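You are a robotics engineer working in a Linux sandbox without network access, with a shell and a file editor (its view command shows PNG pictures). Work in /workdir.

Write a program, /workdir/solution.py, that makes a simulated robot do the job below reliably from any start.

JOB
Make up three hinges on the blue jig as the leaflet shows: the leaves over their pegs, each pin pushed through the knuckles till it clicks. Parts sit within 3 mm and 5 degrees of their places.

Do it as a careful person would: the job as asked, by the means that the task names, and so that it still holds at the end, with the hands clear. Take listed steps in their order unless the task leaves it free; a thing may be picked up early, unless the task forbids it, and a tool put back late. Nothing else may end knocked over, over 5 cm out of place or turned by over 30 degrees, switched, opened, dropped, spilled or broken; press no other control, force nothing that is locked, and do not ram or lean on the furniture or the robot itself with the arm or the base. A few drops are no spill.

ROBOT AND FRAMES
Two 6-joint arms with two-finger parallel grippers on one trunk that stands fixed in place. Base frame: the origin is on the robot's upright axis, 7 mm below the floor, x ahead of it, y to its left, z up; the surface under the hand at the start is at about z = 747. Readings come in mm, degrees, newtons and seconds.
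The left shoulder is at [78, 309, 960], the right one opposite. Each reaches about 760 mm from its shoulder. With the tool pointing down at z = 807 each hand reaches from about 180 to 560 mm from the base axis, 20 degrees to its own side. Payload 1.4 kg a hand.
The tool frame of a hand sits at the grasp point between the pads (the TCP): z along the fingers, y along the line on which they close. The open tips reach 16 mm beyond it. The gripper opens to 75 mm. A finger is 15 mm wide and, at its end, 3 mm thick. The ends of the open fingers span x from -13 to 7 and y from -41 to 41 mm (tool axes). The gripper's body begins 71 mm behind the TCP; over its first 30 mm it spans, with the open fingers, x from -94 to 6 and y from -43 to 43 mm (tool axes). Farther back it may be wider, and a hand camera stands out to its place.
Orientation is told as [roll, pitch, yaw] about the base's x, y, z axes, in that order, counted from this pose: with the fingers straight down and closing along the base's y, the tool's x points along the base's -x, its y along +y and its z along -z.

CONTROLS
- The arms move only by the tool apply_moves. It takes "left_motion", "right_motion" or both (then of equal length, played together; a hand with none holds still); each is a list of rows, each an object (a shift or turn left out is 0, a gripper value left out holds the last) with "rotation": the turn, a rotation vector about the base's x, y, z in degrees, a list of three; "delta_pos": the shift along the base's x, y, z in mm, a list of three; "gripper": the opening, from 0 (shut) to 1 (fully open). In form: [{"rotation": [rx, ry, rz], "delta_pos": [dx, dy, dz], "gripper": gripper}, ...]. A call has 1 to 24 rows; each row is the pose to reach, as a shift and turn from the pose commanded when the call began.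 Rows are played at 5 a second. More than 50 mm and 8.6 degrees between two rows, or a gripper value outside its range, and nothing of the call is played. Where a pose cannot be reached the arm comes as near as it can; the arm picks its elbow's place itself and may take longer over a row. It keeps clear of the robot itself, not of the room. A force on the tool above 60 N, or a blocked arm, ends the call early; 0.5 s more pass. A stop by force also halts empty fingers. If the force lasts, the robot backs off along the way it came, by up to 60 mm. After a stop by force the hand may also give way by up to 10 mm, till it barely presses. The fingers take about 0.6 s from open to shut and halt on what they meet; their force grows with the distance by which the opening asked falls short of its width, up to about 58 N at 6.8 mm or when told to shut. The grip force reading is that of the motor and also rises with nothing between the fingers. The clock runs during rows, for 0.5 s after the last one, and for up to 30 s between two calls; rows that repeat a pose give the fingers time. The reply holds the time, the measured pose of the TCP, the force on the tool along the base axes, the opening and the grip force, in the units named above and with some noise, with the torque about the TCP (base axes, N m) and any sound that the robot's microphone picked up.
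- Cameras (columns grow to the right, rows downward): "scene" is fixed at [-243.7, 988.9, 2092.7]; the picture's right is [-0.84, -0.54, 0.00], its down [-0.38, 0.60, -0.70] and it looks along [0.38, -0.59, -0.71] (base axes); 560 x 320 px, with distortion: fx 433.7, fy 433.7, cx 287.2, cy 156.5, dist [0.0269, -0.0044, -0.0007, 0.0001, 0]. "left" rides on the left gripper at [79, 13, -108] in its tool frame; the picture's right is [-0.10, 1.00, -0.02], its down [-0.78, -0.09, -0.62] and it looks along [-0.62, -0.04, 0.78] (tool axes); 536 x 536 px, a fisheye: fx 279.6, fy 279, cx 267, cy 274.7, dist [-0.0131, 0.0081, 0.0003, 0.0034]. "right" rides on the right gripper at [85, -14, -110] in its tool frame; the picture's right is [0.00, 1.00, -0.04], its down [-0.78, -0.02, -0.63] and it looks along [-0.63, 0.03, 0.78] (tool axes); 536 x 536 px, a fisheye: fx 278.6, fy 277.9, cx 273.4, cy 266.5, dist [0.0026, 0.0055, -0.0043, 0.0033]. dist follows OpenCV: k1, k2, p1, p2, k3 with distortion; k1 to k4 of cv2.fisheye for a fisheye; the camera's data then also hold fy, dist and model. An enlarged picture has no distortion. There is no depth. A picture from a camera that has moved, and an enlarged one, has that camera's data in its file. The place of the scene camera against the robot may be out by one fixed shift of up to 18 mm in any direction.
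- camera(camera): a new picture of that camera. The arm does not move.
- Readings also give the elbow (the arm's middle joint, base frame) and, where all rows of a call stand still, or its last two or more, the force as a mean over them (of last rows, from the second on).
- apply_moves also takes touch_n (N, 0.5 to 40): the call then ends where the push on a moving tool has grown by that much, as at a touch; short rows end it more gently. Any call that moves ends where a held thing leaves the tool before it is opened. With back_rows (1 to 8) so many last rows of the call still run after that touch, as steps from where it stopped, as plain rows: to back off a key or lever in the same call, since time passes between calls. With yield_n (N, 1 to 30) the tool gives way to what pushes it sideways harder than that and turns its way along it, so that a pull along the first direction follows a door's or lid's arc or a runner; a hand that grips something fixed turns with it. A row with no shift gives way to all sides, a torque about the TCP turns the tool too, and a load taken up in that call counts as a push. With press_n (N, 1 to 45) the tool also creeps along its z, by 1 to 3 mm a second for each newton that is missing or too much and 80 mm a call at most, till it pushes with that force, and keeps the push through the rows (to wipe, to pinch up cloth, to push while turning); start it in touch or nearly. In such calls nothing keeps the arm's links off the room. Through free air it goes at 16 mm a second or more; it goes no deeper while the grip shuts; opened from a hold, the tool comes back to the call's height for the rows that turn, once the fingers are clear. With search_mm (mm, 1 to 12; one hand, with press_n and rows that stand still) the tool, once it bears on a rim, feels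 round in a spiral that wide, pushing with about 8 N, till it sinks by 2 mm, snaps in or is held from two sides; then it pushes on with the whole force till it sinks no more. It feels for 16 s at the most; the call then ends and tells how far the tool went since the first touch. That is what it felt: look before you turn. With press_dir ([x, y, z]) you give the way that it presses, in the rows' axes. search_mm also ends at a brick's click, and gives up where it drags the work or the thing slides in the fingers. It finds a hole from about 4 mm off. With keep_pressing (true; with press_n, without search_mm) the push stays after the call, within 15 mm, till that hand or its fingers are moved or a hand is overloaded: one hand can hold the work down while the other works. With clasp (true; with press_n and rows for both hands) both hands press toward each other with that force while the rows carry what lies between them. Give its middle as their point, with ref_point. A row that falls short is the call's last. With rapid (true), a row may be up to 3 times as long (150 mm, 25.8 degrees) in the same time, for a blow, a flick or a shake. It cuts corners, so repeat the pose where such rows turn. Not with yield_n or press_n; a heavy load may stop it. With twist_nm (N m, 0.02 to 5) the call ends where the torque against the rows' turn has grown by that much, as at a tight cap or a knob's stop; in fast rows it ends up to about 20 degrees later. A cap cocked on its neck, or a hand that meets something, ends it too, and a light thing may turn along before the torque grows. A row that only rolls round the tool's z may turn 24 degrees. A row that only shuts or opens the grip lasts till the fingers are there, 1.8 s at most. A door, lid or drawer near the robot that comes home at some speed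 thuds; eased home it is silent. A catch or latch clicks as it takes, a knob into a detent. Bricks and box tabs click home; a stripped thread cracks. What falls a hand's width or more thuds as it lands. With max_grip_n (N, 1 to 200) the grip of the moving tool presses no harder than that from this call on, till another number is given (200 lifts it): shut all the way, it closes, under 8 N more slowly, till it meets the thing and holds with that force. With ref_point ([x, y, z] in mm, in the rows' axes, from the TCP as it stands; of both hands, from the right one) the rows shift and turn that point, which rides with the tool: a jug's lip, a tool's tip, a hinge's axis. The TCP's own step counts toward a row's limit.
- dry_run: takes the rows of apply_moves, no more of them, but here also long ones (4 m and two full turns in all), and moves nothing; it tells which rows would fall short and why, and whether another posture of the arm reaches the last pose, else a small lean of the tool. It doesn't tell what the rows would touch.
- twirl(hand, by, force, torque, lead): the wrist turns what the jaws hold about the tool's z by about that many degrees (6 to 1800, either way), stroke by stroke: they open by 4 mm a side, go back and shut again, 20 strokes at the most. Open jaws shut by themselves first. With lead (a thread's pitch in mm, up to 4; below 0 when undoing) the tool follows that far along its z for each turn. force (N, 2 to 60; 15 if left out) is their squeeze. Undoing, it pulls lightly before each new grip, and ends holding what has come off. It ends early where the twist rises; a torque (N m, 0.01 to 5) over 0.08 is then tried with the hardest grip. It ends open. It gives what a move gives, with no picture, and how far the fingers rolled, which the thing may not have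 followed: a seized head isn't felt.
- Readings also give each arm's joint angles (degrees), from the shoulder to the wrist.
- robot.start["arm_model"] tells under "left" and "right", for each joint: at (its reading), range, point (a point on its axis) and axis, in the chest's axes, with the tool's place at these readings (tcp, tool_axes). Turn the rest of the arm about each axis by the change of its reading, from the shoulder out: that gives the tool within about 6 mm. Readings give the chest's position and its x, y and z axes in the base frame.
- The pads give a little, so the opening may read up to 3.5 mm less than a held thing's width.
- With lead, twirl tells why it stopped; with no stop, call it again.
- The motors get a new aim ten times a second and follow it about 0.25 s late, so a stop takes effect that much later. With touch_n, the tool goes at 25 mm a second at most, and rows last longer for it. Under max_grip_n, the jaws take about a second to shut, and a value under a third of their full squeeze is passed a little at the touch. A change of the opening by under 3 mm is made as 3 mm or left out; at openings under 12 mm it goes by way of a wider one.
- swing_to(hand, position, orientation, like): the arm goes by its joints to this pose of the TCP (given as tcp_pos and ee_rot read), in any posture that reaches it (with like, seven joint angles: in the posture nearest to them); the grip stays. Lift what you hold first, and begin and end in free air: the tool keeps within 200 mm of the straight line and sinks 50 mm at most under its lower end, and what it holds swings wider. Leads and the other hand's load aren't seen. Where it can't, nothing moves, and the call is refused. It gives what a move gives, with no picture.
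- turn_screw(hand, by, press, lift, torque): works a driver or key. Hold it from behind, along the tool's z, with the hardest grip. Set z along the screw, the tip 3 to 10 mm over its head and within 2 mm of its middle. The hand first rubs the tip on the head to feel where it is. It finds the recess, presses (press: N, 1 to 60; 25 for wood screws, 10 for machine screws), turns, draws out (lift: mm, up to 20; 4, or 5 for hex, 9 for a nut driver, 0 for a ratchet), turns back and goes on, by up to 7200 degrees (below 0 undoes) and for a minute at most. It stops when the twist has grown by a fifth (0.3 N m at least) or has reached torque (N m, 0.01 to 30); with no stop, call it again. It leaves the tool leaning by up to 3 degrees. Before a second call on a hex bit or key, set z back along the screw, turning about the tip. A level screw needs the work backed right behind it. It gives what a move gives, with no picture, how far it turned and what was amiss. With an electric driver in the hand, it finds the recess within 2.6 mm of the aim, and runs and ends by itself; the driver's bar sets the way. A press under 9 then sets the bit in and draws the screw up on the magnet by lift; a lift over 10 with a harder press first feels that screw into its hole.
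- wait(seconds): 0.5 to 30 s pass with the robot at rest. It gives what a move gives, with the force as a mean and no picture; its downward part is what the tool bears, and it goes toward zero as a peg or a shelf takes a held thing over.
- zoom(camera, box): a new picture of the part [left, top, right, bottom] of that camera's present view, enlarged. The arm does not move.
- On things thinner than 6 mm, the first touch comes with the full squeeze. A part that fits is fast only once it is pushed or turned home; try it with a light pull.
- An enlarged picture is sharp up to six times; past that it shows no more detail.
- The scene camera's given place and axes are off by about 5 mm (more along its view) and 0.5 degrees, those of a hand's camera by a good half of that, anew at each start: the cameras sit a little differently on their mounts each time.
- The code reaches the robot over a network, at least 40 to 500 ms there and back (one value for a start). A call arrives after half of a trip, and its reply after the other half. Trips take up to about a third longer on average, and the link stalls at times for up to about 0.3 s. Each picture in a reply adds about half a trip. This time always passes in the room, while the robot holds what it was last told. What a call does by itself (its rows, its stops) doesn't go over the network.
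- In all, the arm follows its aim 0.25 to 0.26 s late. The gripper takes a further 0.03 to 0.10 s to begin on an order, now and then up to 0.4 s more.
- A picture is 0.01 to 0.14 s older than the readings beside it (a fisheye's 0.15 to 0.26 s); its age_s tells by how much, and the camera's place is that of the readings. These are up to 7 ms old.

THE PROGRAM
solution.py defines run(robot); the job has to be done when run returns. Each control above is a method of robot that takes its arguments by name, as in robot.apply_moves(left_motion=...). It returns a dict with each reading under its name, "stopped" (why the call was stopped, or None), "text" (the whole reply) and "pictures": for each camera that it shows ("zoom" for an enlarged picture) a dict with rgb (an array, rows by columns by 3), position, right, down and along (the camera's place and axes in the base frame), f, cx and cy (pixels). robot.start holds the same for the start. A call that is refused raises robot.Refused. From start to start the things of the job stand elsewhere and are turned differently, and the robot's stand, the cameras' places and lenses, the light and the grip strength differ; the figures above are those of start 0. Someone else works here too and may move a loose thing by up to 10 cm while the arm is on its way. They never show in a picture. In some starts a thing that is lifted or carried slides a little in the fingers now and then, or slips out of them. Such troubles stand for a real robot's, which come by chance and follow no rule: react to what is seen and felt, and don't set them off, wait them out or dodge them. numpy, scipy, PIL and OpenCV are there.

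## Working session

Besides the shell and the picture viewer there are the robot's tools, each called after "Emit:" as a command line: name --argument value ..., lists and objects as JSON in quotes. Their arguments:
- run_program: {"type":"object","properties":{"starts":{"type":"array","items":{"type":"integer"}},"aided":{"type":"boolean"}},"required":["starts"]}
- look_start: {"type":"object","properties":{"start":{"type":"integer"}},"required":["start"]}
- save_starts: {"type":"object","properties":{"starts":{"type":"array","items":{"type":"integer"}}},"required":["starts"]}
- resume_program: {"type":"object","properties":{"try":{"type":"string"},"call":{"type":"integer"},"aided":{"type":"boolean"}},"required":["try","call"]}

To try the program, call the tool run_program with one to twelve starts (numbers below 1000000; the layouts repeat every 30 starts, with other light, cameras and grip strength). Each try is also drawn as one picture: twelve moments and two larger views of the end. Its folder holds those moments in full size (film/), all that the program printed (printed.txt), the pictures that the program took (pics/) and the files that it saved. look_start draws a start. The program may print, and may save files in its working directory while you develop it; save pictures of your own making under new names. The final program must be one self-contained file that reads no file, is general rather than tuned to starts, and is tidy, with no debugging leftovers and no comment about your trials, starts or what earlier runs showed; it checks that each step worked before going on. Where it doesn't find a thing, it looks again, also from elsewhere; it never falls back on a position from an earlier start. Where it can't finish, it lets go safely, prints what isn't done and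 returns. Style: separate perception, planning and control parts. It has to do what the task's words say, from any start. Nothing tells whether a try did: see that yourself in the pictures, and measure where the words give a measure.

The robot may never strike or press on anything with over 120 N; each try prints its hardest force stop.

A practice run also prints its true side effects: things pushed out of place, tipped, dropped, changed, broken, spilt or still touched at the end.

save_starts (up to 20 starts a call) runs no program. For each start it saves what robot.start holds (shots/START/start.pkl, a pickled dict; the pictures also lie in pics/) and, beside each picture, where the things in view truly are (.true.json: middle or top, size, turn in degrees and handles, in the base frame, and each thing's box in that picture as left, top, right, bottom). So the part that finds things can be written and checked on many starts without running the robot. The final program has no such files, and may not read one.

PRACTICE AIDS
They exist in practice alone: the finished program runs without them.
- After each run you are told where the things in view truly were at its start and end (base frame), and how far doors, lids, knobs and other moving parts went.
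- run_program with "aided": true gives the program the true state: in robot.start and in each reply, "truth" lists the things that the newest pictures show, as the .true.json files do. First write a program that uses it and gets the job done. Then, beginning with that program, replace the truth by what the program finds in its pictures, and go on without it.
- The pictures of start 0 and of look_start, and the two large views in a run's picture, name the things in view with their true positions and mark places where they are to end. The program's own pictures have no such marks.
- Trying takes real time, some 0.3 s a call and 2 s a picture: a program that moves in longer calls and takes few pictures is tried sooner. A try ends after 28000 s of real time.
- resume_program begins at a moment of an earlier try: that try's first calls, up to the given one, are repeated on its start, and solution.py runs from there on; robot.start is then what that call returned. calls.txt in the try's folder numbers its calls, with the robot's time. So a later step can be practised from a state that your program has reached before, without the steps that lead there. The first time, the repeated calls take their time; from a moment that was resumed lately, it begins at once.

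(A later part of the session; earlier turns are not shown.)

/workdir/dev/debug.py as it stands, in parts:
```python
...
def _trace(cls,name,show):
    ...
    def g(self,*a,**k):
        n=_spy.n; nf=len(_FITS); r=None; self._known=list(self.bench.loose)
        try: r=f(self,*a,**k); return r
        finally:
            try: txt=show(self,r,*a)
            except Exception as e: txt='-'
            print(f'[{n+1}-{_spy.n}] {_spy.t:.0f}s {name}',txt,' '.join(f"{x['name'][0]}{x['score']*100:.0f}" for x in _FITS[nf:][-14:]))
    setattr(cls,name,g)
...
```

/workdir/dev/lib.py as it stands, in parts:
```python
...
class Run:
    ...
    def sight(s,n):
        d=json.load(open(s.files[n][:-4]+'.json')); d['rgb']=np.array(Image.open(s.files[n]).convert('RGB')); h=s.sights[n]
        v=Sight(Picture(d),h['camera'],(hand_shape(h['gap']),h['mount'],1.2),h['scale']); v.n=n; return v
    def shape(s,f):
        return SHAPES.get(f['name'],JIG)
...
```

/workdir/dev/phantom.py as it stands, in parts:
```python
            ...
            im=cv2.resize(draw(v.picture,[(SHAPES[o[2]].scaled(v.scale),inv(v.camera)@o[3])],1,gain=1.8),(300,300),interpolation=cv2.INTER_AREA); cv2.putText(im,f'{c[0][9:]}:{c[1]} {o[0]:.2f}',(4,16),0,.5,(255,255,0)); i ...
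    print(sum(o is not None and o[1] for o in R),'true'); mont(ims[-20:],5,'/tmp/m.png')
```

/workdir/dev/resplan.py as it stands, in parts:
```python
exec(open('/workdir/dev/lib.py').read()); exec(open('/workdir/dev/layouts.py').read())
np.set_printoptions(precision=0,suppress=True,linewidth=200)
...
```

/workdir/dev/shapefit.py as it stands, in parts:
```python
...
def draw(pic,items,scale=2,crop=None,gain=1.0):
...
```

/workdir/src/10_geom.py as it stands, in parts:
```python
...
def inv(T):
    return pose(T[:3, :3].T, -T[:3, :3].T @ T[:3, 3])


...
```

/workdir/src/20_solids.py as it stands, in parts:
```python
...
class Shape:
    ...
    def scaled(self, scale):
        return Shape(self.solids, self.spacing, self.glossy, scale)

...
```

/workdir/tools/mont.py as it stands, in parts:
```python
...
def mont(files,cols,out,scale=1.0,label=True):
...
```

Emit:
run_program --starts '[1,6,11,12,13,15,16,4]' --aided true

```text
start 1: the program ran to its end; ended at 3360 s after 2705 calls; force stops 0; side effects: none; picture: runs/019_start1/film.png
truly, at the start (base frame, mm): two-knuckle leaf middle [652.0, -389.0, 761.0], turned 87.0 degrees; one-knuckle leaf middle [645.0, -241.0, 761.0], turned -78.0 degrees; two-knuckle leaf middle [541.0, 267.0, 761.0], turned -78.0 degrees; one-knuckle leaf middle [658.0, -299.0, 761.0], turned -79.0 degrees; two-knuckle leaf middle [559.0, 209.0, 761.0], turned -79.0 degrees; one-knuckle leaf middle [525.0, 348.0, 761.0], turned 99.0 degrees; hinge pin middle [533.0, -267.0, 762.0], turned -78.0 degrees; hinge pin middle [542.0, -310.0, 762.0], turned -78.0 degrees; hinge pin middle [550.0, -352.0, 762.0], turned -78.0 degrees
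truly, at the end (base frame, mm): two-knuckle leaf middle [552.0, -16.0, 773.0], turned -79.0 degrees; one-knuckle leaf middle [520.0, -85.0, 750.0], turned -175.0 degrees; two-knuckle leaf middle [532.0, 83.0, 773.0], turned -79.0 degrees; one-knuckle leaf middle [539.0, 53.0, 773.0], turned -78.0 degrees; two-knuckle leaf middle [590.0, -129.0, 773.0], turned -79.0 degrees; one-knuckle leaf middle [430.0, -154.0, 748.0], turned -76.0 degrees; hinge pin middle [533.0, -267.0, 762.0], turned -78.0 degrees; hinge pin middle [542.0, -310.0, 762.0], turned -78.0 degrees; hinge pin middle [550.0, -352.0, 762.0], turned -78.0 degrees
Giving up: not every one-knuckle leaf could be fitted
Not done: the one-knuckle leaf of the middle hinge
Not done: the one-knuckle leaf of the right hinge
Not done: the hinge pin of the left hinge
Not done: the hinge pin of the middle hinge
Not done: the hinge pin of the right hinge
retries 30

start 6: the program ran to its end; ended at 469 s after 290 calls; force stops 0; side effects: none; picture: runs/019_start6/film.png
truly, at the start (base frame, mm): two-knuckle leaf middle [523.0, 383.0, 761.0], turned -92.0 degrees; one-knuckle leaf middle [541.0, 298.0, 761.0], turned -82.0 degrees; two-knuckle leaf middle [581.0, -283.0, 761.0], turned 84.0 degrees; one-knuckle leaf middle [576.0, -358.0, 761.0], turned 91.0 degrees; two-knuckle leaf middle [560.0, -216.0, 761.0], turned 78.0 degrees; one-knuckle leaf middle [531.0, 231.0, 761.0], turned 101.0 degrees; hinge pin middle [450.0, -217.0, 762.0], turned -87.0 degrees; hinge pin middle [453.0, -260.0, 762.0], turned -87.0 degrees; hinge pin middle [455.0, -304.0, 762.0], turned -87.0 degrees
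truly, at the end (base frame, mm): two-knuckle leaf middle [512.0, -73.0, 774.0], turned -87.0 degrees; one-knuckle leaf middle [541.0, 298.0, 761.0], turned -82.0 degrees; two-knuckle leaf middle [581.0, -283.0, 761.0], turned 84.0 degrees; one-knuckle leaf middle [576.0, -358.0, 761.0], turned 91.0 degrees; two-knuckle leaf middle [506.0, 29.0, 774.0], turned -87.0 degrees; one-knuckle leaf middle [531.0, 231.0, 761.0], turned 101.0 degrees; hinge pin middle [450.0, -217.0, 762.0], turned -87.0 degrees; hinge pin middle [453.0, -260.0, 762.0], turned -87.0 degrees; hinge pin middle [455.0, -304.0, 762.0], turned -87.0 degrees
Giving up: not every two-knuckle leaf could be fitted
Not done: the two-knuckle leaf of the left hinge
Not done: the one-knuckle leaf of the left hinge
Not done: the one-knuckle leaf of the middle hinge
Not done: the one-knuckle leaf of the right hinge
Not done: the hinge pin of the left hinge
Not done: the hinge pin of the middle hinge
Not done: the hinge pin of the right hinge
retries 26

start 11: the program ran to its end; ended at 1017 s after 584 calls; force stops 0; side effects: none; picture: runs/019_start11/film.png
truly, at the start (base frame, mm): two-knuckle leaf middle [454.0, 476.0, 755.0], turned -60.0 degrees; one-knuckle leaf middle [596.0, -84.0, 755.0], turned -82.0 degrees; two-knuckle leaf middle [639.0, -233.0, 755.0], turned 88.0 degrees; one-knuckle leaf middle [455.0, 403.0, 755.0], turned -67.0 degrees; two-knuckle leaf middle [479.0, 339.0, 755.0], turned -76.0 degrees; one-knuckle leaf middle [601.0, -152.0, 755.0], turned 113.0 degrees; hinge pin middle [480.0, -125.0, 755.0], turned -76.0 degrees; hinge pin middle [490.0, -167.0, 755.0], turned -76.0 degrees; hinge pin middle [501.0, -208.0, 755.0], turned -76.0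 degrees
truly, at the end (base frame, mm): two-knuckle leaf middle [512.0, 29.0, 766.0], turned -76.0 degrees; one-knuckle leaf middle [520.0, 0.0, 766.0], turned -76.0 degrees; two-knuckle leaf middle [462.0, 224.0, 766.0], turned -75.0 degrees; one-knuckle leaf middle [495.0, 97.0, 766.0], turned -75.0 degrees; two-knuckle leaf middle [487.0, 127.0, 766.0], turned -75.0 degrees; one-knuckle leaf middle [470.0, 195.0, 766.0], turned -76.0 degrees; hinge pin middle [460.0, 208.0, 766.0], turned 105.0 degrees; hinge pin middle [509.0, 13.0, 766.0], turned -76.0 degrees; hinge pin middle [484.0, 110.0, 766.0], turned -76.0 degrees
retries 5

start 12: the program ran to its end; ended at 4360 s after 3059 calls; force stops 0; side effects: none; picture: runs/019_start12/film.png
truly, at the start (base frame, mm): two-knuckle leaf middle [534.0, 362.0, 757.0], turned -77.0 degrees; one-knuckle leaf middle [547.0, -234.0, 757.0], turned -88.0 degrees; two-knuckle leaf middle [528.0, 284.0, 757.0], turned -88.0 degrees; one-knuckle leaf middle [547.0, -296.0, 757.0], turned -97.0 degrees; two-knuckle leaf middle [531.0, 212.0, 757.0], turned -88.0 degrees; one-knuckle leaf middle [553.0, -378.0, 757.0], turned -88.0 degrees; hinge pin middle [433.0, -241.0, 758.0], turned -88.0 degrees; hinge pin middle [434.0, -285.0, 758.0], turned -88.0 degrees; hinge pin middle [436.0, -329.0, 758.0], turned -88.0 degrees
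truly, at the end (base frame, mm): two-knuckle leaf middle [494.0, 3.0, 770.0], turned -88.0 degrees; one-knuckle leaf middle [393.0, -108.0, 744.0], turned -88.0 degrees; two-knuckle leaf middle [492.0, -113.0, 773.0], turned -88.0 degrees; one-knuckle leaf middle [495.0, -28.0, 770.0], turned -88.0 degrees; two-knuckle leaf middle [490.0, 105.0, 770.0], turned -88.0 degrees; one-knuckle leaf middle [491.0, 73.0, 770.0], turned -88.0 degrees; hinge pin middle [433.0, -241.0, 758.0], turned -88.0 degrees; hinge pin middle [434.0, -285.0, 758.0], turned -88.0 degrees; hinge pin middle [436.0, -329.0, 758.0], turned -88.0 degrees
Giving up: not every one-knuckle leaf could be fitted
Not done: the one-knuckle leaf of the right hinge
Not done: the hinge pin of the left hinge
Not done: the hinge pin of the middle hinge
Not done: the hinge pin of the right hinge
retries 28

start 13: the program ran to its end; ended at 2501 s after 772 calls; force stops 0; side effects: none; picture: runs/019_start13/film.png
truly, at the start (base frame, mm): two-knuckle leaf middle [538.0, 346.0, 750.0], turned -86.0 degrees; one-knuckle leaf middle [569.0, -228.0, 750.0], turned -90.0 degrees; two-knuckle leaf middle [543.0, 274.0, 750.0], turned -86.0 degrees; one-knuckle leaf middle [582.0, -314.0, 750.0], turned -86.0 degrees; two-knuckle leaf middle [548.0, 202.0, 750.0], turned -86.0 degrees; one-knuckle leaf middle [586.0, -386.0, 750.0], turned -86.0 degrees; hinge pin middle [463.0, -254.0, 751.0], turned -86.0 degrees; hinge pin middle [465.0, -297.0, 751.0], turned -86.0 degrees; hinge pin middle [468.0, -341.0, 751.0], turned -86.0 degrees
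truly, at the end (base frame, mm): two-knuckle leaf middle [514.0, 102.0, 770.0], turned -87.0 degrees; one-knuckle leaf middle [569.0, -228.0, 750.0], turned -90.0 degrees; two-knuckle leaf middle [509.0, 93.0, 763.0], turned -86.0 degrees; one-knuckle leaf middle [582.0, -314.0, 750.0], turned -86.0 degrees; two-knuckle leaf middle [516.0, -8.0, 763.0], turned -87.0 degrees; one-knuckle leaf middle [586.0, -386.0, 750.0], turned -86.0 degrees; hinge pin middle [463.0, -254.0, 751.0], turned -86.0 degrees; hinge pin middle [465.0, -297.0, 751.0], turned -86.0 degrees; hinge pin middle [468.0, -341.0, 751.0], turned -86.0 degrees
Giving up: not every two-knuckle leaf could be fitted
Not done: the two-knuckle leaf of the right hinge
Not done: the one-knuckle leaf of the left hinge
Not done: the one-knuckle leaf of the middle hinge
Not done: the one-knuckle leaf of the right hinge
Not done: the hinge pin of the left hinge
Not done: the hinge pin of the middle hinge
Not done: the hinge pin of the right hinge
retries 1

start 15: the program ran to its end; ended at 954 s after 654 calls; force stops 0; side effects: none; picture: runs/019_start15/film.png
truly, at the start (base frame, mm): two-knuckle leaf middle [635.0, -276.0, 759.0], turned 94.0 degrees; one-knuckle leaf middle [589.0, -132.0, 759.0], turned -76.0 degrees; two-knuckle leaf middle [465.0, 370.0, 759.0], turned -76.0 degrees; one-knuckle leaf middle [606.0, -202.0, 759.0], turned -76.0 degrees; two-knuckle leaf middle [475.0, 284.0, 759.0], turned -95.0 degrees; one-knuckle leaf middle [457.0, 431.0, 759.0], turned 110.0 degrees; hinge pin middle [479.0, -165.0, 759.0], turned -76.0 degrees; hinge pin middle [489.0, -205.0, 759.0], turned -76.0 degrees; hinge pin middle [499.0, -246.0, 759.0], turned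 -76.0 degrees
truly, at the end (base frame, mm): two-knuckle leaf middle [465.0, 183.0, 770.0], turned -75.0 degrees; one-knuckle leaf middle [496.0, 59.0, 770.0], turned -76.0 degrees; two-knuckle leaf middle [512.0, -7.0, 770.0], turned -76.0 degrees; one-knuckle leaf middle [473.0, 154.0, 770.0], turned -76.0 degrees; two-knuckle leaf middle [488.0, 87.0, 770.0], turned -76.0 degrees; one-knuckle leaf middle [519.0, -36.0, 770.0], turned -76.0 degrees; hinge pin middle [509.0, -23.0, 770.0], turned 105.0 degrees; hinge pin middle [485.0, 71.0, 770.0], turned -76.0 degrees; hinge pin middle [462.0, 166.0, 770.0], turned -75.0 degrees
retries 6

start 16: the program ran to its end; ended at 1936 s after 680 calls; force stops 0; side effects: none; picture: runs/019_start16/film.png
truly, at the start (base frame, mm): two-knuckle leaf middle [605.0, 328.0, 766.0], turned -97.0 degrees; one-knuckle leaf middle [545.0, -254.0, 766.0], turned -95.0 degrees; two-knuckle leaf middle [597.0, 256.0, 766.0], turned -97.0 degrees; one-knuckle leaf middle [534.0, -319.0, 766.0], turned -79.0 degrees; two-knuckle leaf middle [597.0, 174.0, 766.0], turned -94.0 degrees; one-knuckle leaf middle [516.0, -413.0, 766.0], turned -107.0 degrees; hinge pin middle [421.0, -249.0, 767.0], turned -97.0 degrees; hinge pin middle [416.0, -291.0, 767.0], turned -97.0 degrees; hinge pin middle [411.0, -333.0, 767.0], turned -97.0 degrees
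truly, at the end (base frame, mm): two-knuckle leaf middle [519.0, -16.0, 778.0], turned -96.0 degrees; one-knuckle leaf middle [516.0, -47.0, 778.0], turned -97.0 degrees; two-knuckle leaf middle [531.0, 83.0, 778.0], turned -98.0 degrees; one-knuckle leaf middle [504.0, -146.0, 778.0], turned -97.0 degrees; two-knuckle leaf middle [507.0, -115.0, 778.0], turned -98.0 degrees; one-knuckle leaf middle [519.0, 23.0, 771.0], turned -97.0 degrees; hinge pin middle [421.0, -249.0, 767.0], turned -97.0 degrees; hinge pin middle [416.0, -291.0, 767.0], turned -97.0 degrees; hinge pin middle [411.0, -333.0, 767.0], turned -97.0 degrees
Giving up: not every one-knuckle leaf could be fitted
Not done: the one-knuckle leaf of the left hinge
Not done: the hinge pin of the left hinge
Not done: the hinge pin of the middle hinge
Not done: the hinge pin of the right hinge
retries 8

start 4: the program ran to its end; ended at 994 s after 617 calls; force stops 0; side effects: none; picture: runs/019_start4/film.png
truly, at the start (base frame, mm): two-knuckle leaf middle [628.0, 279.0, 766.0], turned -101.0 degrees; one-knuckle leaf middle [512.0, -300.0, 766.0], turned -101.0 degrees; two-knuckle leaf middle [591.0, 207.0, 766.0], turned -85.0 degrees; one-knuckle leaf middle [498.0, -371.0, 766.0], turned -101.0 degrees; two-knuckle leaf middle [595.0, 134.0, 766.0], turned -96.0 degrees; one-knuckle leaf middle [484.0, -441.0, 766.0], turned -101.0 degrees; hinge pin middle [399.0, -283.0, 766.0], turned -101.0 degrees; hinge pin middle [391.0, -324.0, 766.0], turned -101.0 degrees; hinge pin middle [383.0, -364.0, 766.0], turned -101.0 degrees
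truly, at the end (base frame, mm): two-knuckle leaf middle [495.0, -154.0, 777.0], turned -101.0 degrees; one-knuckle leaf middle [509.0, -87.0, 777.0], turned -102.0 degrees; two-knuckle leaf middle [534.0, 38.0, 777.0], turned -101.0 degrees; one-knuckle leaf middle [490.0, -183.0, 777.0], turned -102.0 degrees; two-knuckle leaf middle [515.0, -58.0, 777.0], turned -101.0 degrees; one-knuckle leaf middle [528.0, 9.0, 777.0], turned -101.0 degrees; hinge pin middle [505.0, -71.0, 777.0], turned -102.0 degrees; hinge pin middle [524.0, 25.0, 777.0], turned -99.0 degrees; hinge pin middle [486.0, -167.0, 777.0], turned -102.0 degrees
retries 8
```

```bash
cd /workdir && cat > tools/log.sh <<'EOF'
#!/bin/sh
# log.sh RUN from count
grep -v '^ *\(push\|fine\)' /workdir/runs/$1/dev.txt | sed 's/\. / /g; s/\.\]/]/g; s/-knuckle leaf//; s/ hold \[[^]]*\]//; s/Trying again/!!/' | cut -c1-150 | tail -n +$2 | head -$3
EOF
chmod +x tools/log.sh; echo == 6; tools/log.sh 019_start6 7 42; echo == 1; tools/log.sh 019_start1 30 50
```

```text
== 6
[57-67] 115s pick two left p20 w30 at [35 352 -14 1 0 -6] gap-width -1.3 t87 t87 t91
[68-69] 121s place_leaf two middle 
!!: INJECTED drop
[73-74] 126s scan left two[-2 58 -5 156 0 0] o46 t86
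   at 0.83 [-1.1 0.8 -0.3 0.1 0.2 -0 ]
[75-83] 144s pick two left p42 w29 at [-2 58 -5 156 0 0] gap-width -0.8 t85 t83 t88
   aside [488 45 801 3 41 -10] [386 112 796 90 -55 -15] 80
!!: INJECTED drop
[89-90] 153s scan left two[-40 90 -5 -114 108 -29] t60 t80
   at 0.85 [0.3 0.5 1.8 0.1 -0.3 0 ]
      [103] ['stopped in row 3 (right hand): the held thing left the tool; the commanded pose is now the measured one']
[91-103] 182s pick two right p42 w41 at [-40 90 -5 -114 108 -29] gap-width -41.3 hold None t85 t85
!!: stopped in row 3 (right hand): the held thing left the tool; the commanded pose is now the measured one
[109-110] 198s scan left two[-44 98 -6 -117 104 -28] t58 t80
   at 0.68 [1.2 0.4 -0.2 0 -0.2 0.1]
[111-118] 213s pick two left p30 w24 at [-44 98 -6 -117 104 -28] gap-width -0.6 t81 t68 t87
   aside [456 126 790 10 30 0] [414 124 760 -0 -0 0] 179
[120-126] 226s lower [-93 99 -13 124 -129 -1] -> [-92 99 -14 124 -130 -1] 
[128-129] 228s scan left two[-92 100 -14 -119 123 -13] t64 t76
   at 0.81 [-0.5 -0.4 1.3 -0.2 0.2 -0.1]
[130-146] 262s pick two right p42 w42 at [-92 100 -14 -119 123 -13] gap-width -0.4 t83 t81 t89
   aside [391 65 776 91 42 -0] [371 30 813 -60 -65 -15] 71
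      [147] ['right hand out of reach, approached as far as the arm can: row 20 (row 20: joint 4 at its end (1 is at the shoulder); short by 1.0 mm an
      [148] ['right hand out of reach, approached as far as the arm can: row 2 (row 2: joint 4 at its end (1 is at the shoulder); short by 1.0 mm and 
!!: the right arm did not get to the table
   aside [386 49 853 34 3 -7] [371 30 813 -60 -65 -15] 71
      [149] ['right hand out of reach, approached as far as the arm can: row 2 (row 2: joint 4 at its end (1 is at the shoulder); short by 1.0 mm and 
      [150] ['right hand out of reach, approached as far as the arm can: row 2 (row 2: joint 4 at its end (1 is at the shoulder); short by 1.0 mm and 
!!: the right arm did not get to the table
   aside [386 48 862 32 3 -6] [371 30 813 -60 -65 -15] 71
      [151] ['right hand out of reach, approached as far as the arm can: row 2 (row 2: joint 4 at its end (1 is at the shoulder); short by 2.0 mm and 
      [152] ['right hand out of reach, approached as far as the arm can: row 2 (row 2: joint 4 at its end (1 is at the shoulder); short by 2.0 mm and 
!!: the right arm did not get to the table
   aside [379 39 858 30 0 -7] [371 30 813 -60 -65 -15] 71
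      [153] ['right hand out of reach, approached as far as the arm can: row 2 (row 2: joint 4 at its end (1 is at the shoulder); short by 2.0 mm and 
      [154] ['right hand out of reach, approached as far as the arm can: row 2 (row 2: joint 4 at its end (1 is at the shoulder); short by 2.0 mm and 
!!: the right arm did not get to the table
   aside [376 34 856 27 -1 -7] [371 30 813 -60 -65 -15] 71
      [155] ['right hand out of reach, approached as far as the arm can: row 2 (row 2: joint 4 at its end (1 is at the shoulder); short by 1.0 mm and 
      [156] ['right hand out of reach, approached as far as the arm can: row 2 (row 2: joint 4 at its end (1 is at the shoulder); short by 2.0 mm and 
!!: the right arm did not get to the table
   aside [373 32 857 26 -2 -7] [371 30 813 -60 -65 -15] 71
== 1
[180-198] 299s place_leaf two middle j75 t87 j73 j85 j85 t87
   seated? 0.81 [0.2 -0 -0.4 -0.2 -0.1 0.2]
[199-204] 313s review left j68 j77 t81
   at 0.9 [0.1 -0.2 0.7 -0.1 -0.1 0.1]
[205-218] 336s pick one right p25 w43 at [45 -209 -13 0 0 0] gap-width -0.8 o89 o90 o88
[219-220] 341s place_leaf one middle 
!!: INJECTED drop
[224-225] 346s scan right one[6 -40 -14 -34 0 0] o40 o74
[231-236] 367s scan left t42 o51 o38 o51 o40 o44 o36 o43 o33 o41
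[226-236] 367s pick one left p20 w43 at [6 -40 -14 -34 0 0] gap-width 32.3 hold None o64 o65 t42 o51 o38 o51 o40 o44 o36 o43 o33 o41
!!: the one does not lie as it was seen
[240-242] 416s scan right one[6 -40 -15 -34 0 0] o44 o54 o47 o84
[248-255] 441s scan left o50 o56 o50 o50 o45 o44 o36 t38 t33 t45 o36 o43 o38 o53
[243-255] 441s pick one left p20 w43 at [6 -40 -15 -34 0 0] gap-width 32.3 hold None o50 o56 o50 o50 o45 o44 o36 t38 t33 t45 o36 o43 o38 o53
!!: the one does not lie as it was seen
[259-260] 498s scan right one[6 -40 -14 -34 0 0] o45 o76
   at 0.64 [-4 0.7 18.8 -0.3 0.9 -0.6]
   excess -41.4
   at 0.62 [5.9 -6.9 15.5 -2.1 -1.8 -0.4]
   excess -41.4
[261-289] 552s pick one left p20 w43 at [6 -40 -14 -34 0 0] gap-width 8.8 hold None o63 o63 o64 o62
!!: the fingers do not get hold of the one
[293-296] 566s scan right one[9 -40 -15 -34 0 0] o57 o57 o44 o52 o41 o76
   at 0.6 [-3.9 1.5 22.4 0 0.7 -0.5]
   excess -41.4
   at 0.58 [-4.6 1.7 23 0 0.9 -0.4]
   excess -41.4
[297-325] 628s pick one left p25 w43 at [9 -40 -15 -34 0 0] gap-width 9.3 hold None o65 o65 o60 o58
!!: the fingers do not get hold of the one
[330-331] 642s scan right one[8 -39 -12 -34 1 0] o67 o69
   at 0.73 [1.7 -0.8 1.1 -0.5 -0.3 -0 ]
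   excess -26.7
[332-348] 682s pick one left p30 w30 at [8 -39 -12 -34 1 0] gap-width 9.0 hold None o71 o71 o73 o30
!!: the fingers do not get hold of the one
[352-353] 695s scan right one[36 -63 -4 -166 -29 3] o64 o76
   at 0.64 [-0.9 0.5 -0.1 -0 0.1 0.1]
[354-365] 723s pick one right p30 w30 at [36 -63 -4 -166 -29 3] gap-width -0.6 o67 o67 o64 o88
   aside [599 -53 802 32 30 0] [439 -83 765 105 30 -15] 177
!!: INJECTED drop
[371-373] 734s scan right one[-35 -48 -6 117 104 26] t88 o68 o84
   at 0.89 [-0.3 -0.3 -0.5 -0.1 0.2 -0.1]
[374-382] 752s pick one right p30 w43 at [46 -269 -13 0 0 0] gap-width -0.8 o89 o89 o87
   seated? 0.7 [-0.6 -0 0.5 0.2 0.1 0.5]
[383-401] 775s place_leaf one left j61 o85 j58 j58 j78 j77 o70
   at 0.83 [-0.8 -0.1 -0.1 0 -0.1 0.1]
[402-411] 794s pick one left p20 w43 at [46 362 -10 -1 -1 177] gap-width -0.6 o82 o83 o83
[415-420] 809s lower [-115 50 -25 0 0 48] -> [-115 51 -23 0 0 48] 
   at 0.89 [-0 -0.7 2.2 -0.2 0 -0 ]
[421-435] 834s pick one right p20 w43 at [-115 51 -23 0 0 48] gap-width -0.8 o88 o89 o90
[436-527] 933s place_leaf one right j61 j52 o86 j60 j50 o86 j62 j51 o86 j61 j46 o86 j62 j52
```

```bash
cd /workdir && echo == 1; tools/log.sh 019_start1 80 14 | cut -c1-120; echo == 12; tools/log.sh 019_start12 7 60 | grep -v '^ *at\|seated' | cut -c1-120; echo == 13;  tools/log.sh 019_start13 7 22 | cut -c1-120
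```

```text
== 1
!!: the one does not go over its pegs
   aside [570 -143 801 12 21 4] [417 -153 766 15 20 5] 1
[529-535] 944s lower [-151 -78 -24 1 0 3] -> [-150 -79 -25 1 0 3] 
[537-538] 947s scan right one[-150 -81 -24 -2 1 3] o76
   at 0.87 [-0.2 -0.2 2.2 -0.2 0.1 -0 ]
[539-550] 961s pick one right p20 w43 at [-150 -81 -24 -2 1 3] gap-width -0.8 o84 o87 o88
[551-647] 1065s place_leaf one right j51 o84 j60 j60 j51 o85 j61 j53 o85 j61 j53 o86 j61 j52
!!: the one does not go over its pegs
   aside [568 -144 801 12 21 4] [416 -153 765 15 20 5] 1
[649-655] 1077s lower [-151 -78 -24 1 0 3] -> [-153 -78 -25 1 0 3] 
[657-658] 1079s scan right one[-153 -79 -24 -2 1 3] o75
   at 0.85 [-1.1 -1.1 1.9 -0.2 -0.1 -0.2]
[659-670] 1094s pick one right p20 w43 at [-153 -79 -24 -2 1 3] gap-width -0.8 o85 o85 o89
[671-771] 1200s place_leaf one right j61 j54 o86 j60 j54 o87 j60 j53 o85 j61 j55 o86 j60 j54
== 12
[58-65] 124s pick two left p20 w30 at [46 277 -13 0 0 0] gap-width -1.0 t84 t81 t81
[66-67] 128s place_leaf two left 
!!: INJECTED drop
[71-72] 133s scan left two[-1 170 -26 14 -2 -20] t77
[73-80] 150s pick two left p15 w24 at [-1 170 -26 14 -2 -20] gap-width -0.5 t77 t78 t81
   aside [454 159 776 -109 16 -2] [344 63 754 -90 30 0] 0
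[82-88] 164s lower [-115 78 -25 0 0 -1] -> [-112 76 -24 0 -1 -1] 
[90-91] 170s scan left two[-109 79 -25 0 0 0] t85
[92-103] 189s pick two left p20 w30 at [57 355 -12 0 0 11] gap-width -1.0 t82 t83 t82
[104-105] 194s place_leaf two left 
!!: INJECTED drop
[109-110] 200s scan left two[-64 237 -26 1 0 16] t78
[111-118] 212s pick two left p20 w30 at [45 205 -12 0 0 0] gap-width -1.0 t84 t84 t81
[119-181] 291s place_leaf two left t85 j70 j77 t87 j69 j77 t88 j68 j77 t87 j68 j77 j81 t84
[182-197] 320s pick two right p20 w30 at [-109 79 -25 0 0 0] gap-width -1.0 t78 t76 t74
[198-211] 340s place_leaf two right j61 t81 j67 j79 j81 t81
[212-228] 369s pick two left p20 w30 at [-64 237 -26 1 0 16] gap-width -1.0 t83 t86 t84
[229-247] 395s place_leaf two middle j71 t87 j71 j77 j80 t84
[248-259] 420s pick one right p20 w43 at [47 -207 -14 0 0 0] gap-width -0.7 o83 o80 o81
[260-261] 425s place_leaf one left 
!!: INJECTED drop
[265-271] 430s scan right o41 t53 o41 t55 t58 t58 o41 t54 o30 o35 o32 o37
[273-278] 468s scan right o52 o55 o46 t53 o41 t49 o41 t48 o34 t44
[280-283] 497s scan right one[39 -28 -2 17 -1 0] o43 t54 t53 t53 o36 o66
[284-291] 534s pick one right p30 w24 at [39 -28 -2 17 -1 0] gap-width -0.3 o57 o57 o59 o68 o68
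   aside [520 -59 792 91 31 1] [371 -52 756 90 15 0] 1
[293-299] 548s lower [-115 -28 -24 1 0 -1] -> [-116 -28 -24 1 0 -1] 
[301-302] 554s scan right one[-113 -29 -25 0 0 -1] o79
[303-312] 570s pick one right p20 w43 at [47 -269 -13 0 0 -9] gap-width -0.7 o83 o80 o82
[313-314] 575s place_leaf one left 
!!: INJECTED drop
[318-319] 580s scan right one[23 -246 -22 -15 -1 8] o76
[320-327] 596s pick one right p15 w24 at [23 -246 -22 -15 -1 8] gap-width -0.3 o73 o69 o82
   aside [508 -265 778 -81 15 -1] [356 42 756 -45 -0 0] 1
[329-335] 611s lower [-130 66 -25 -1 0 44] -> [-129 65 -24 -1 0 44] 
[337-338] 615s scan right one[-126 65 -24 -2 0 43] o64 o64
[339-347] 636s pick one right p20 w43 at [47 -350 -13 0 0 0] gap-width -0.7 o82 o83 o81
[348-366] 665s place_leaf one left j49 j48 o73 j52 j52 j72 j69 o72
[367-378] 681s pick one right p20 w43 at [-113 -29 -25 0 0 -1] gap-width -0.7 o83 o79 o81
[379-383] 686s place_leaf one middle j50 j50 o77 j51 j50
!!: the jig does not look as it should
   aside [479 -39 794 1 19 4] [367 -117 755 -0 20 5] 1
[385-390] 699s lower [-115 -78 -24 1 0 -1] -> [-115 -79 -24 1 0 -1] 
[392-393] 701s scan right one[-114 -78 -25 0 0 -1] o79
== 13
[59-69] 109s pick two left p20 w30 at [45 275 -14 0 0 -1] gap-width -1.3 t82 t79 t80
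   seated? 0.8 [-0.2 -0.1 -0.1 -0.1 0 -0.5]
[70-88] 130s place_leaf two left j68 t82 j70 j72 j77 t80
   at 0.75 [-0.3 -0 -0.2 0.2 -0 0 ]
[89-96] 141s pick two left p20 w30 at [45 347 -13 0 0 0] gap-width -1.3 t83 t75 t79
[97-98] 146s place_leaf two middle 
!!: INJECTED drop
[102-111] 151s scan left o38 o43 o29 o46 o36 o43 o45 t43 t34 o39 o43 o45 o34 o36
[113-118] 192s scan left o54 o54 t37 o42 o50 o51 t42 t41 o37 o57
[120-126] 218s scan left o46 o54 o40 o45 o30 t38 o37 t42 o36 o43 o36 t43
[128-130] 250s scan left o50 o54 o48 o42
[132-132] 261s scan left 
[135-138] 271s scan right o44 t50 t47 o53 o49 t56
[140-145] 282s scan right o37 o43 o38 o48 o39 o39 o40 o44 o37 o41
[148-156] 317s scan left t58 o54 o35 t49 o39 o45 t42 t49 t48 t48 o39 o49 o45 o44
[158-164] 350s scan left o39 o39 o27 t34 t34 o34 t30 t41 t38 o31 t35 t35
[166-166] 383s scan left 
[168-168] 387s scan left 
[170-170] 390s scan left 
[172-172] 392s scan left 
[174-184] 397s scan left o33 t53 o34 o56 t36 o43 o47 o47 t48 o53 o41 t42 o36 t48
[186-196] 445s scan left o37 o45 o45 o45 o47 o51 t37 o41 o45 o45 t37 t41 o35 t37
```

```bash
cd /workdir && echo == 16; tools/log.sh 019_start16 7 200 | grep -v '^ *at\|seated' | cut -c1-110 | awk '/scan/ && !/\[.*\[/ {n++; if(n>6) next} {print}' | tail -32
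```

```text
== 16
[351-352] 543s scan right one[0 69 2 25 0 0] o76
[355-364] 550s scan right one[209 49 -23 -136 -106 8] o35 o36 t42 o52 o31 o31 t44 t53 o41 o49 o37 o37 o35 o58
[353-364] 550s pick one right p30 w24 at [0 69 2 25 0 0] gap-width 50.7 hold None o35 o36 t42 o52 o31 o31 t44 
!!: the one does not lie as it was seen
[366-367] 613s scan right one[-1 70 2 25 0 0] o80
[370-380] 620s scan right t42 t72 o35 o47 o45 o52 o42 t45 o33 o34 o35 o52 t32 t40
[368-380] 620s pick one right p30 w24 at [-1 70 2 25 0 0] gap-width 50.7 hold None t42 t72 o35 o47 o45 o52 o42
!!: the one does not lie as it was seen
[382-383] 688s scan right one[6 67 3 25 0 0] o79
[384-388] 704s pick one right p30 w24 at [6 67 3 25 0 0] gap-width 8.8 hold None o55 o55 o46
!!: the fingers do not get hold of the one
[390-391] 709s scan right one[5 67 2 25 0 0] o67 o74
[397-407] 730s scan left o43 t50 o40 t59 o51 o73 o44 t73 o47 t65 o38 t64 o48 t74
[392-407] 730s pick one left p30 w24 at [5 67 2 25 0 0] gap-width 50.6 hold None o43 t50 o40 t59 o51 o73 o44 t
!!: the one does not lie as it was seen
[409-419] 802s scan left t36 o45 o41 o43 o40 t64 o43 o57 o34 o53 t41 t52 o39 o74
[421-430] 859s scan left t32 o75 t36 o40 t48 o64 o45 o47 t24 t30 o47 t48 o28 o45
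[432-438] 912s scan left o33 t44 o50 t75 t62 o67 o41 t47 o35 t38 t41 t55
[440-440] 948s scan left 
[523-529] 1268s scan right one[-2 -101 -1 0 180 0] o54 o54 t54 o68 t40 o56 o43 t50 o42 t53 t55 o68
[543-546] 1359s scan right one[22 -160 -17 13 9 -175] o42 o47 t45 t42 o39 o63
[547-558] 1379s pick one right p15 w24 at [22 -160 -17 13 9 -175] gap-width 50.7 hold None o41 o56 o40 t65 o39
!!: the one does not lie as it was seen
[664-670] 1890s scan right one[1 -98 4 0 180 0] t41 t51 t39 t42 o36 o46 o69 t75 t36 t42 o37 o55
[671-674] 1924s review right j62 j69 o77
[675-678] 1928s review middle j64 j74 o73
Giving up: not every one could be fitted
Not done: the one of the left hinge
Not done: the hinge pin of the left hinge
Not done: the hinge pin of the middle hinge
Not done: the hinge pin of the right hinge
cpu 1182
```

```bash
cd /workdir && cat > dev/see.py <<'EOF'
exec(open('/workdir/dev/lib.py').read())
ims=[]
for a in sys.argv[1:]:
    name,ns=a.split(':'); r=Run(name.replace('_','_start'))
    for n in ns.split(','):
        f=n.endswith('f'); n=int(n.rstrip('f')); n=min(k for k in r.sights if k>=n); v=r.sight(n)
        fs=[x for x in r.fits if x['n']==n]; fs=[max([x for x in fs if x['name']==k],key=lambda x:x['score']) for k in {x['name'] for x in fs}]
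        if 'jig' not in [x['name'] for x in fs]: fs=sorted(fs,key=lambda x:-x['score'])[:1]
        im=draw(v.picture,[(r.shape(x).scaled(v.scale),inv(v.camera)@x['pose']) for x in fs if f],1,gain=1.8)
        im=cv2.resize(im,(340,340),interpolation=cv2.INTER_AREA); cv2.putText(im,f'{name}:{n} '+' '.join(f"{x['name'][0]}{x['score']*100:.0f}" for x in fs),(4,16),0,.5,(255,255,0)); ims.append(im)
mont(ims,4,'/tmp/m.png')
EOF
python dev/see.py 019_1:225f,229f,440f 019_12:265,283,380f,383f 019_13:102,113 019_16:352,354f,388f
```

```text
(no output)
```

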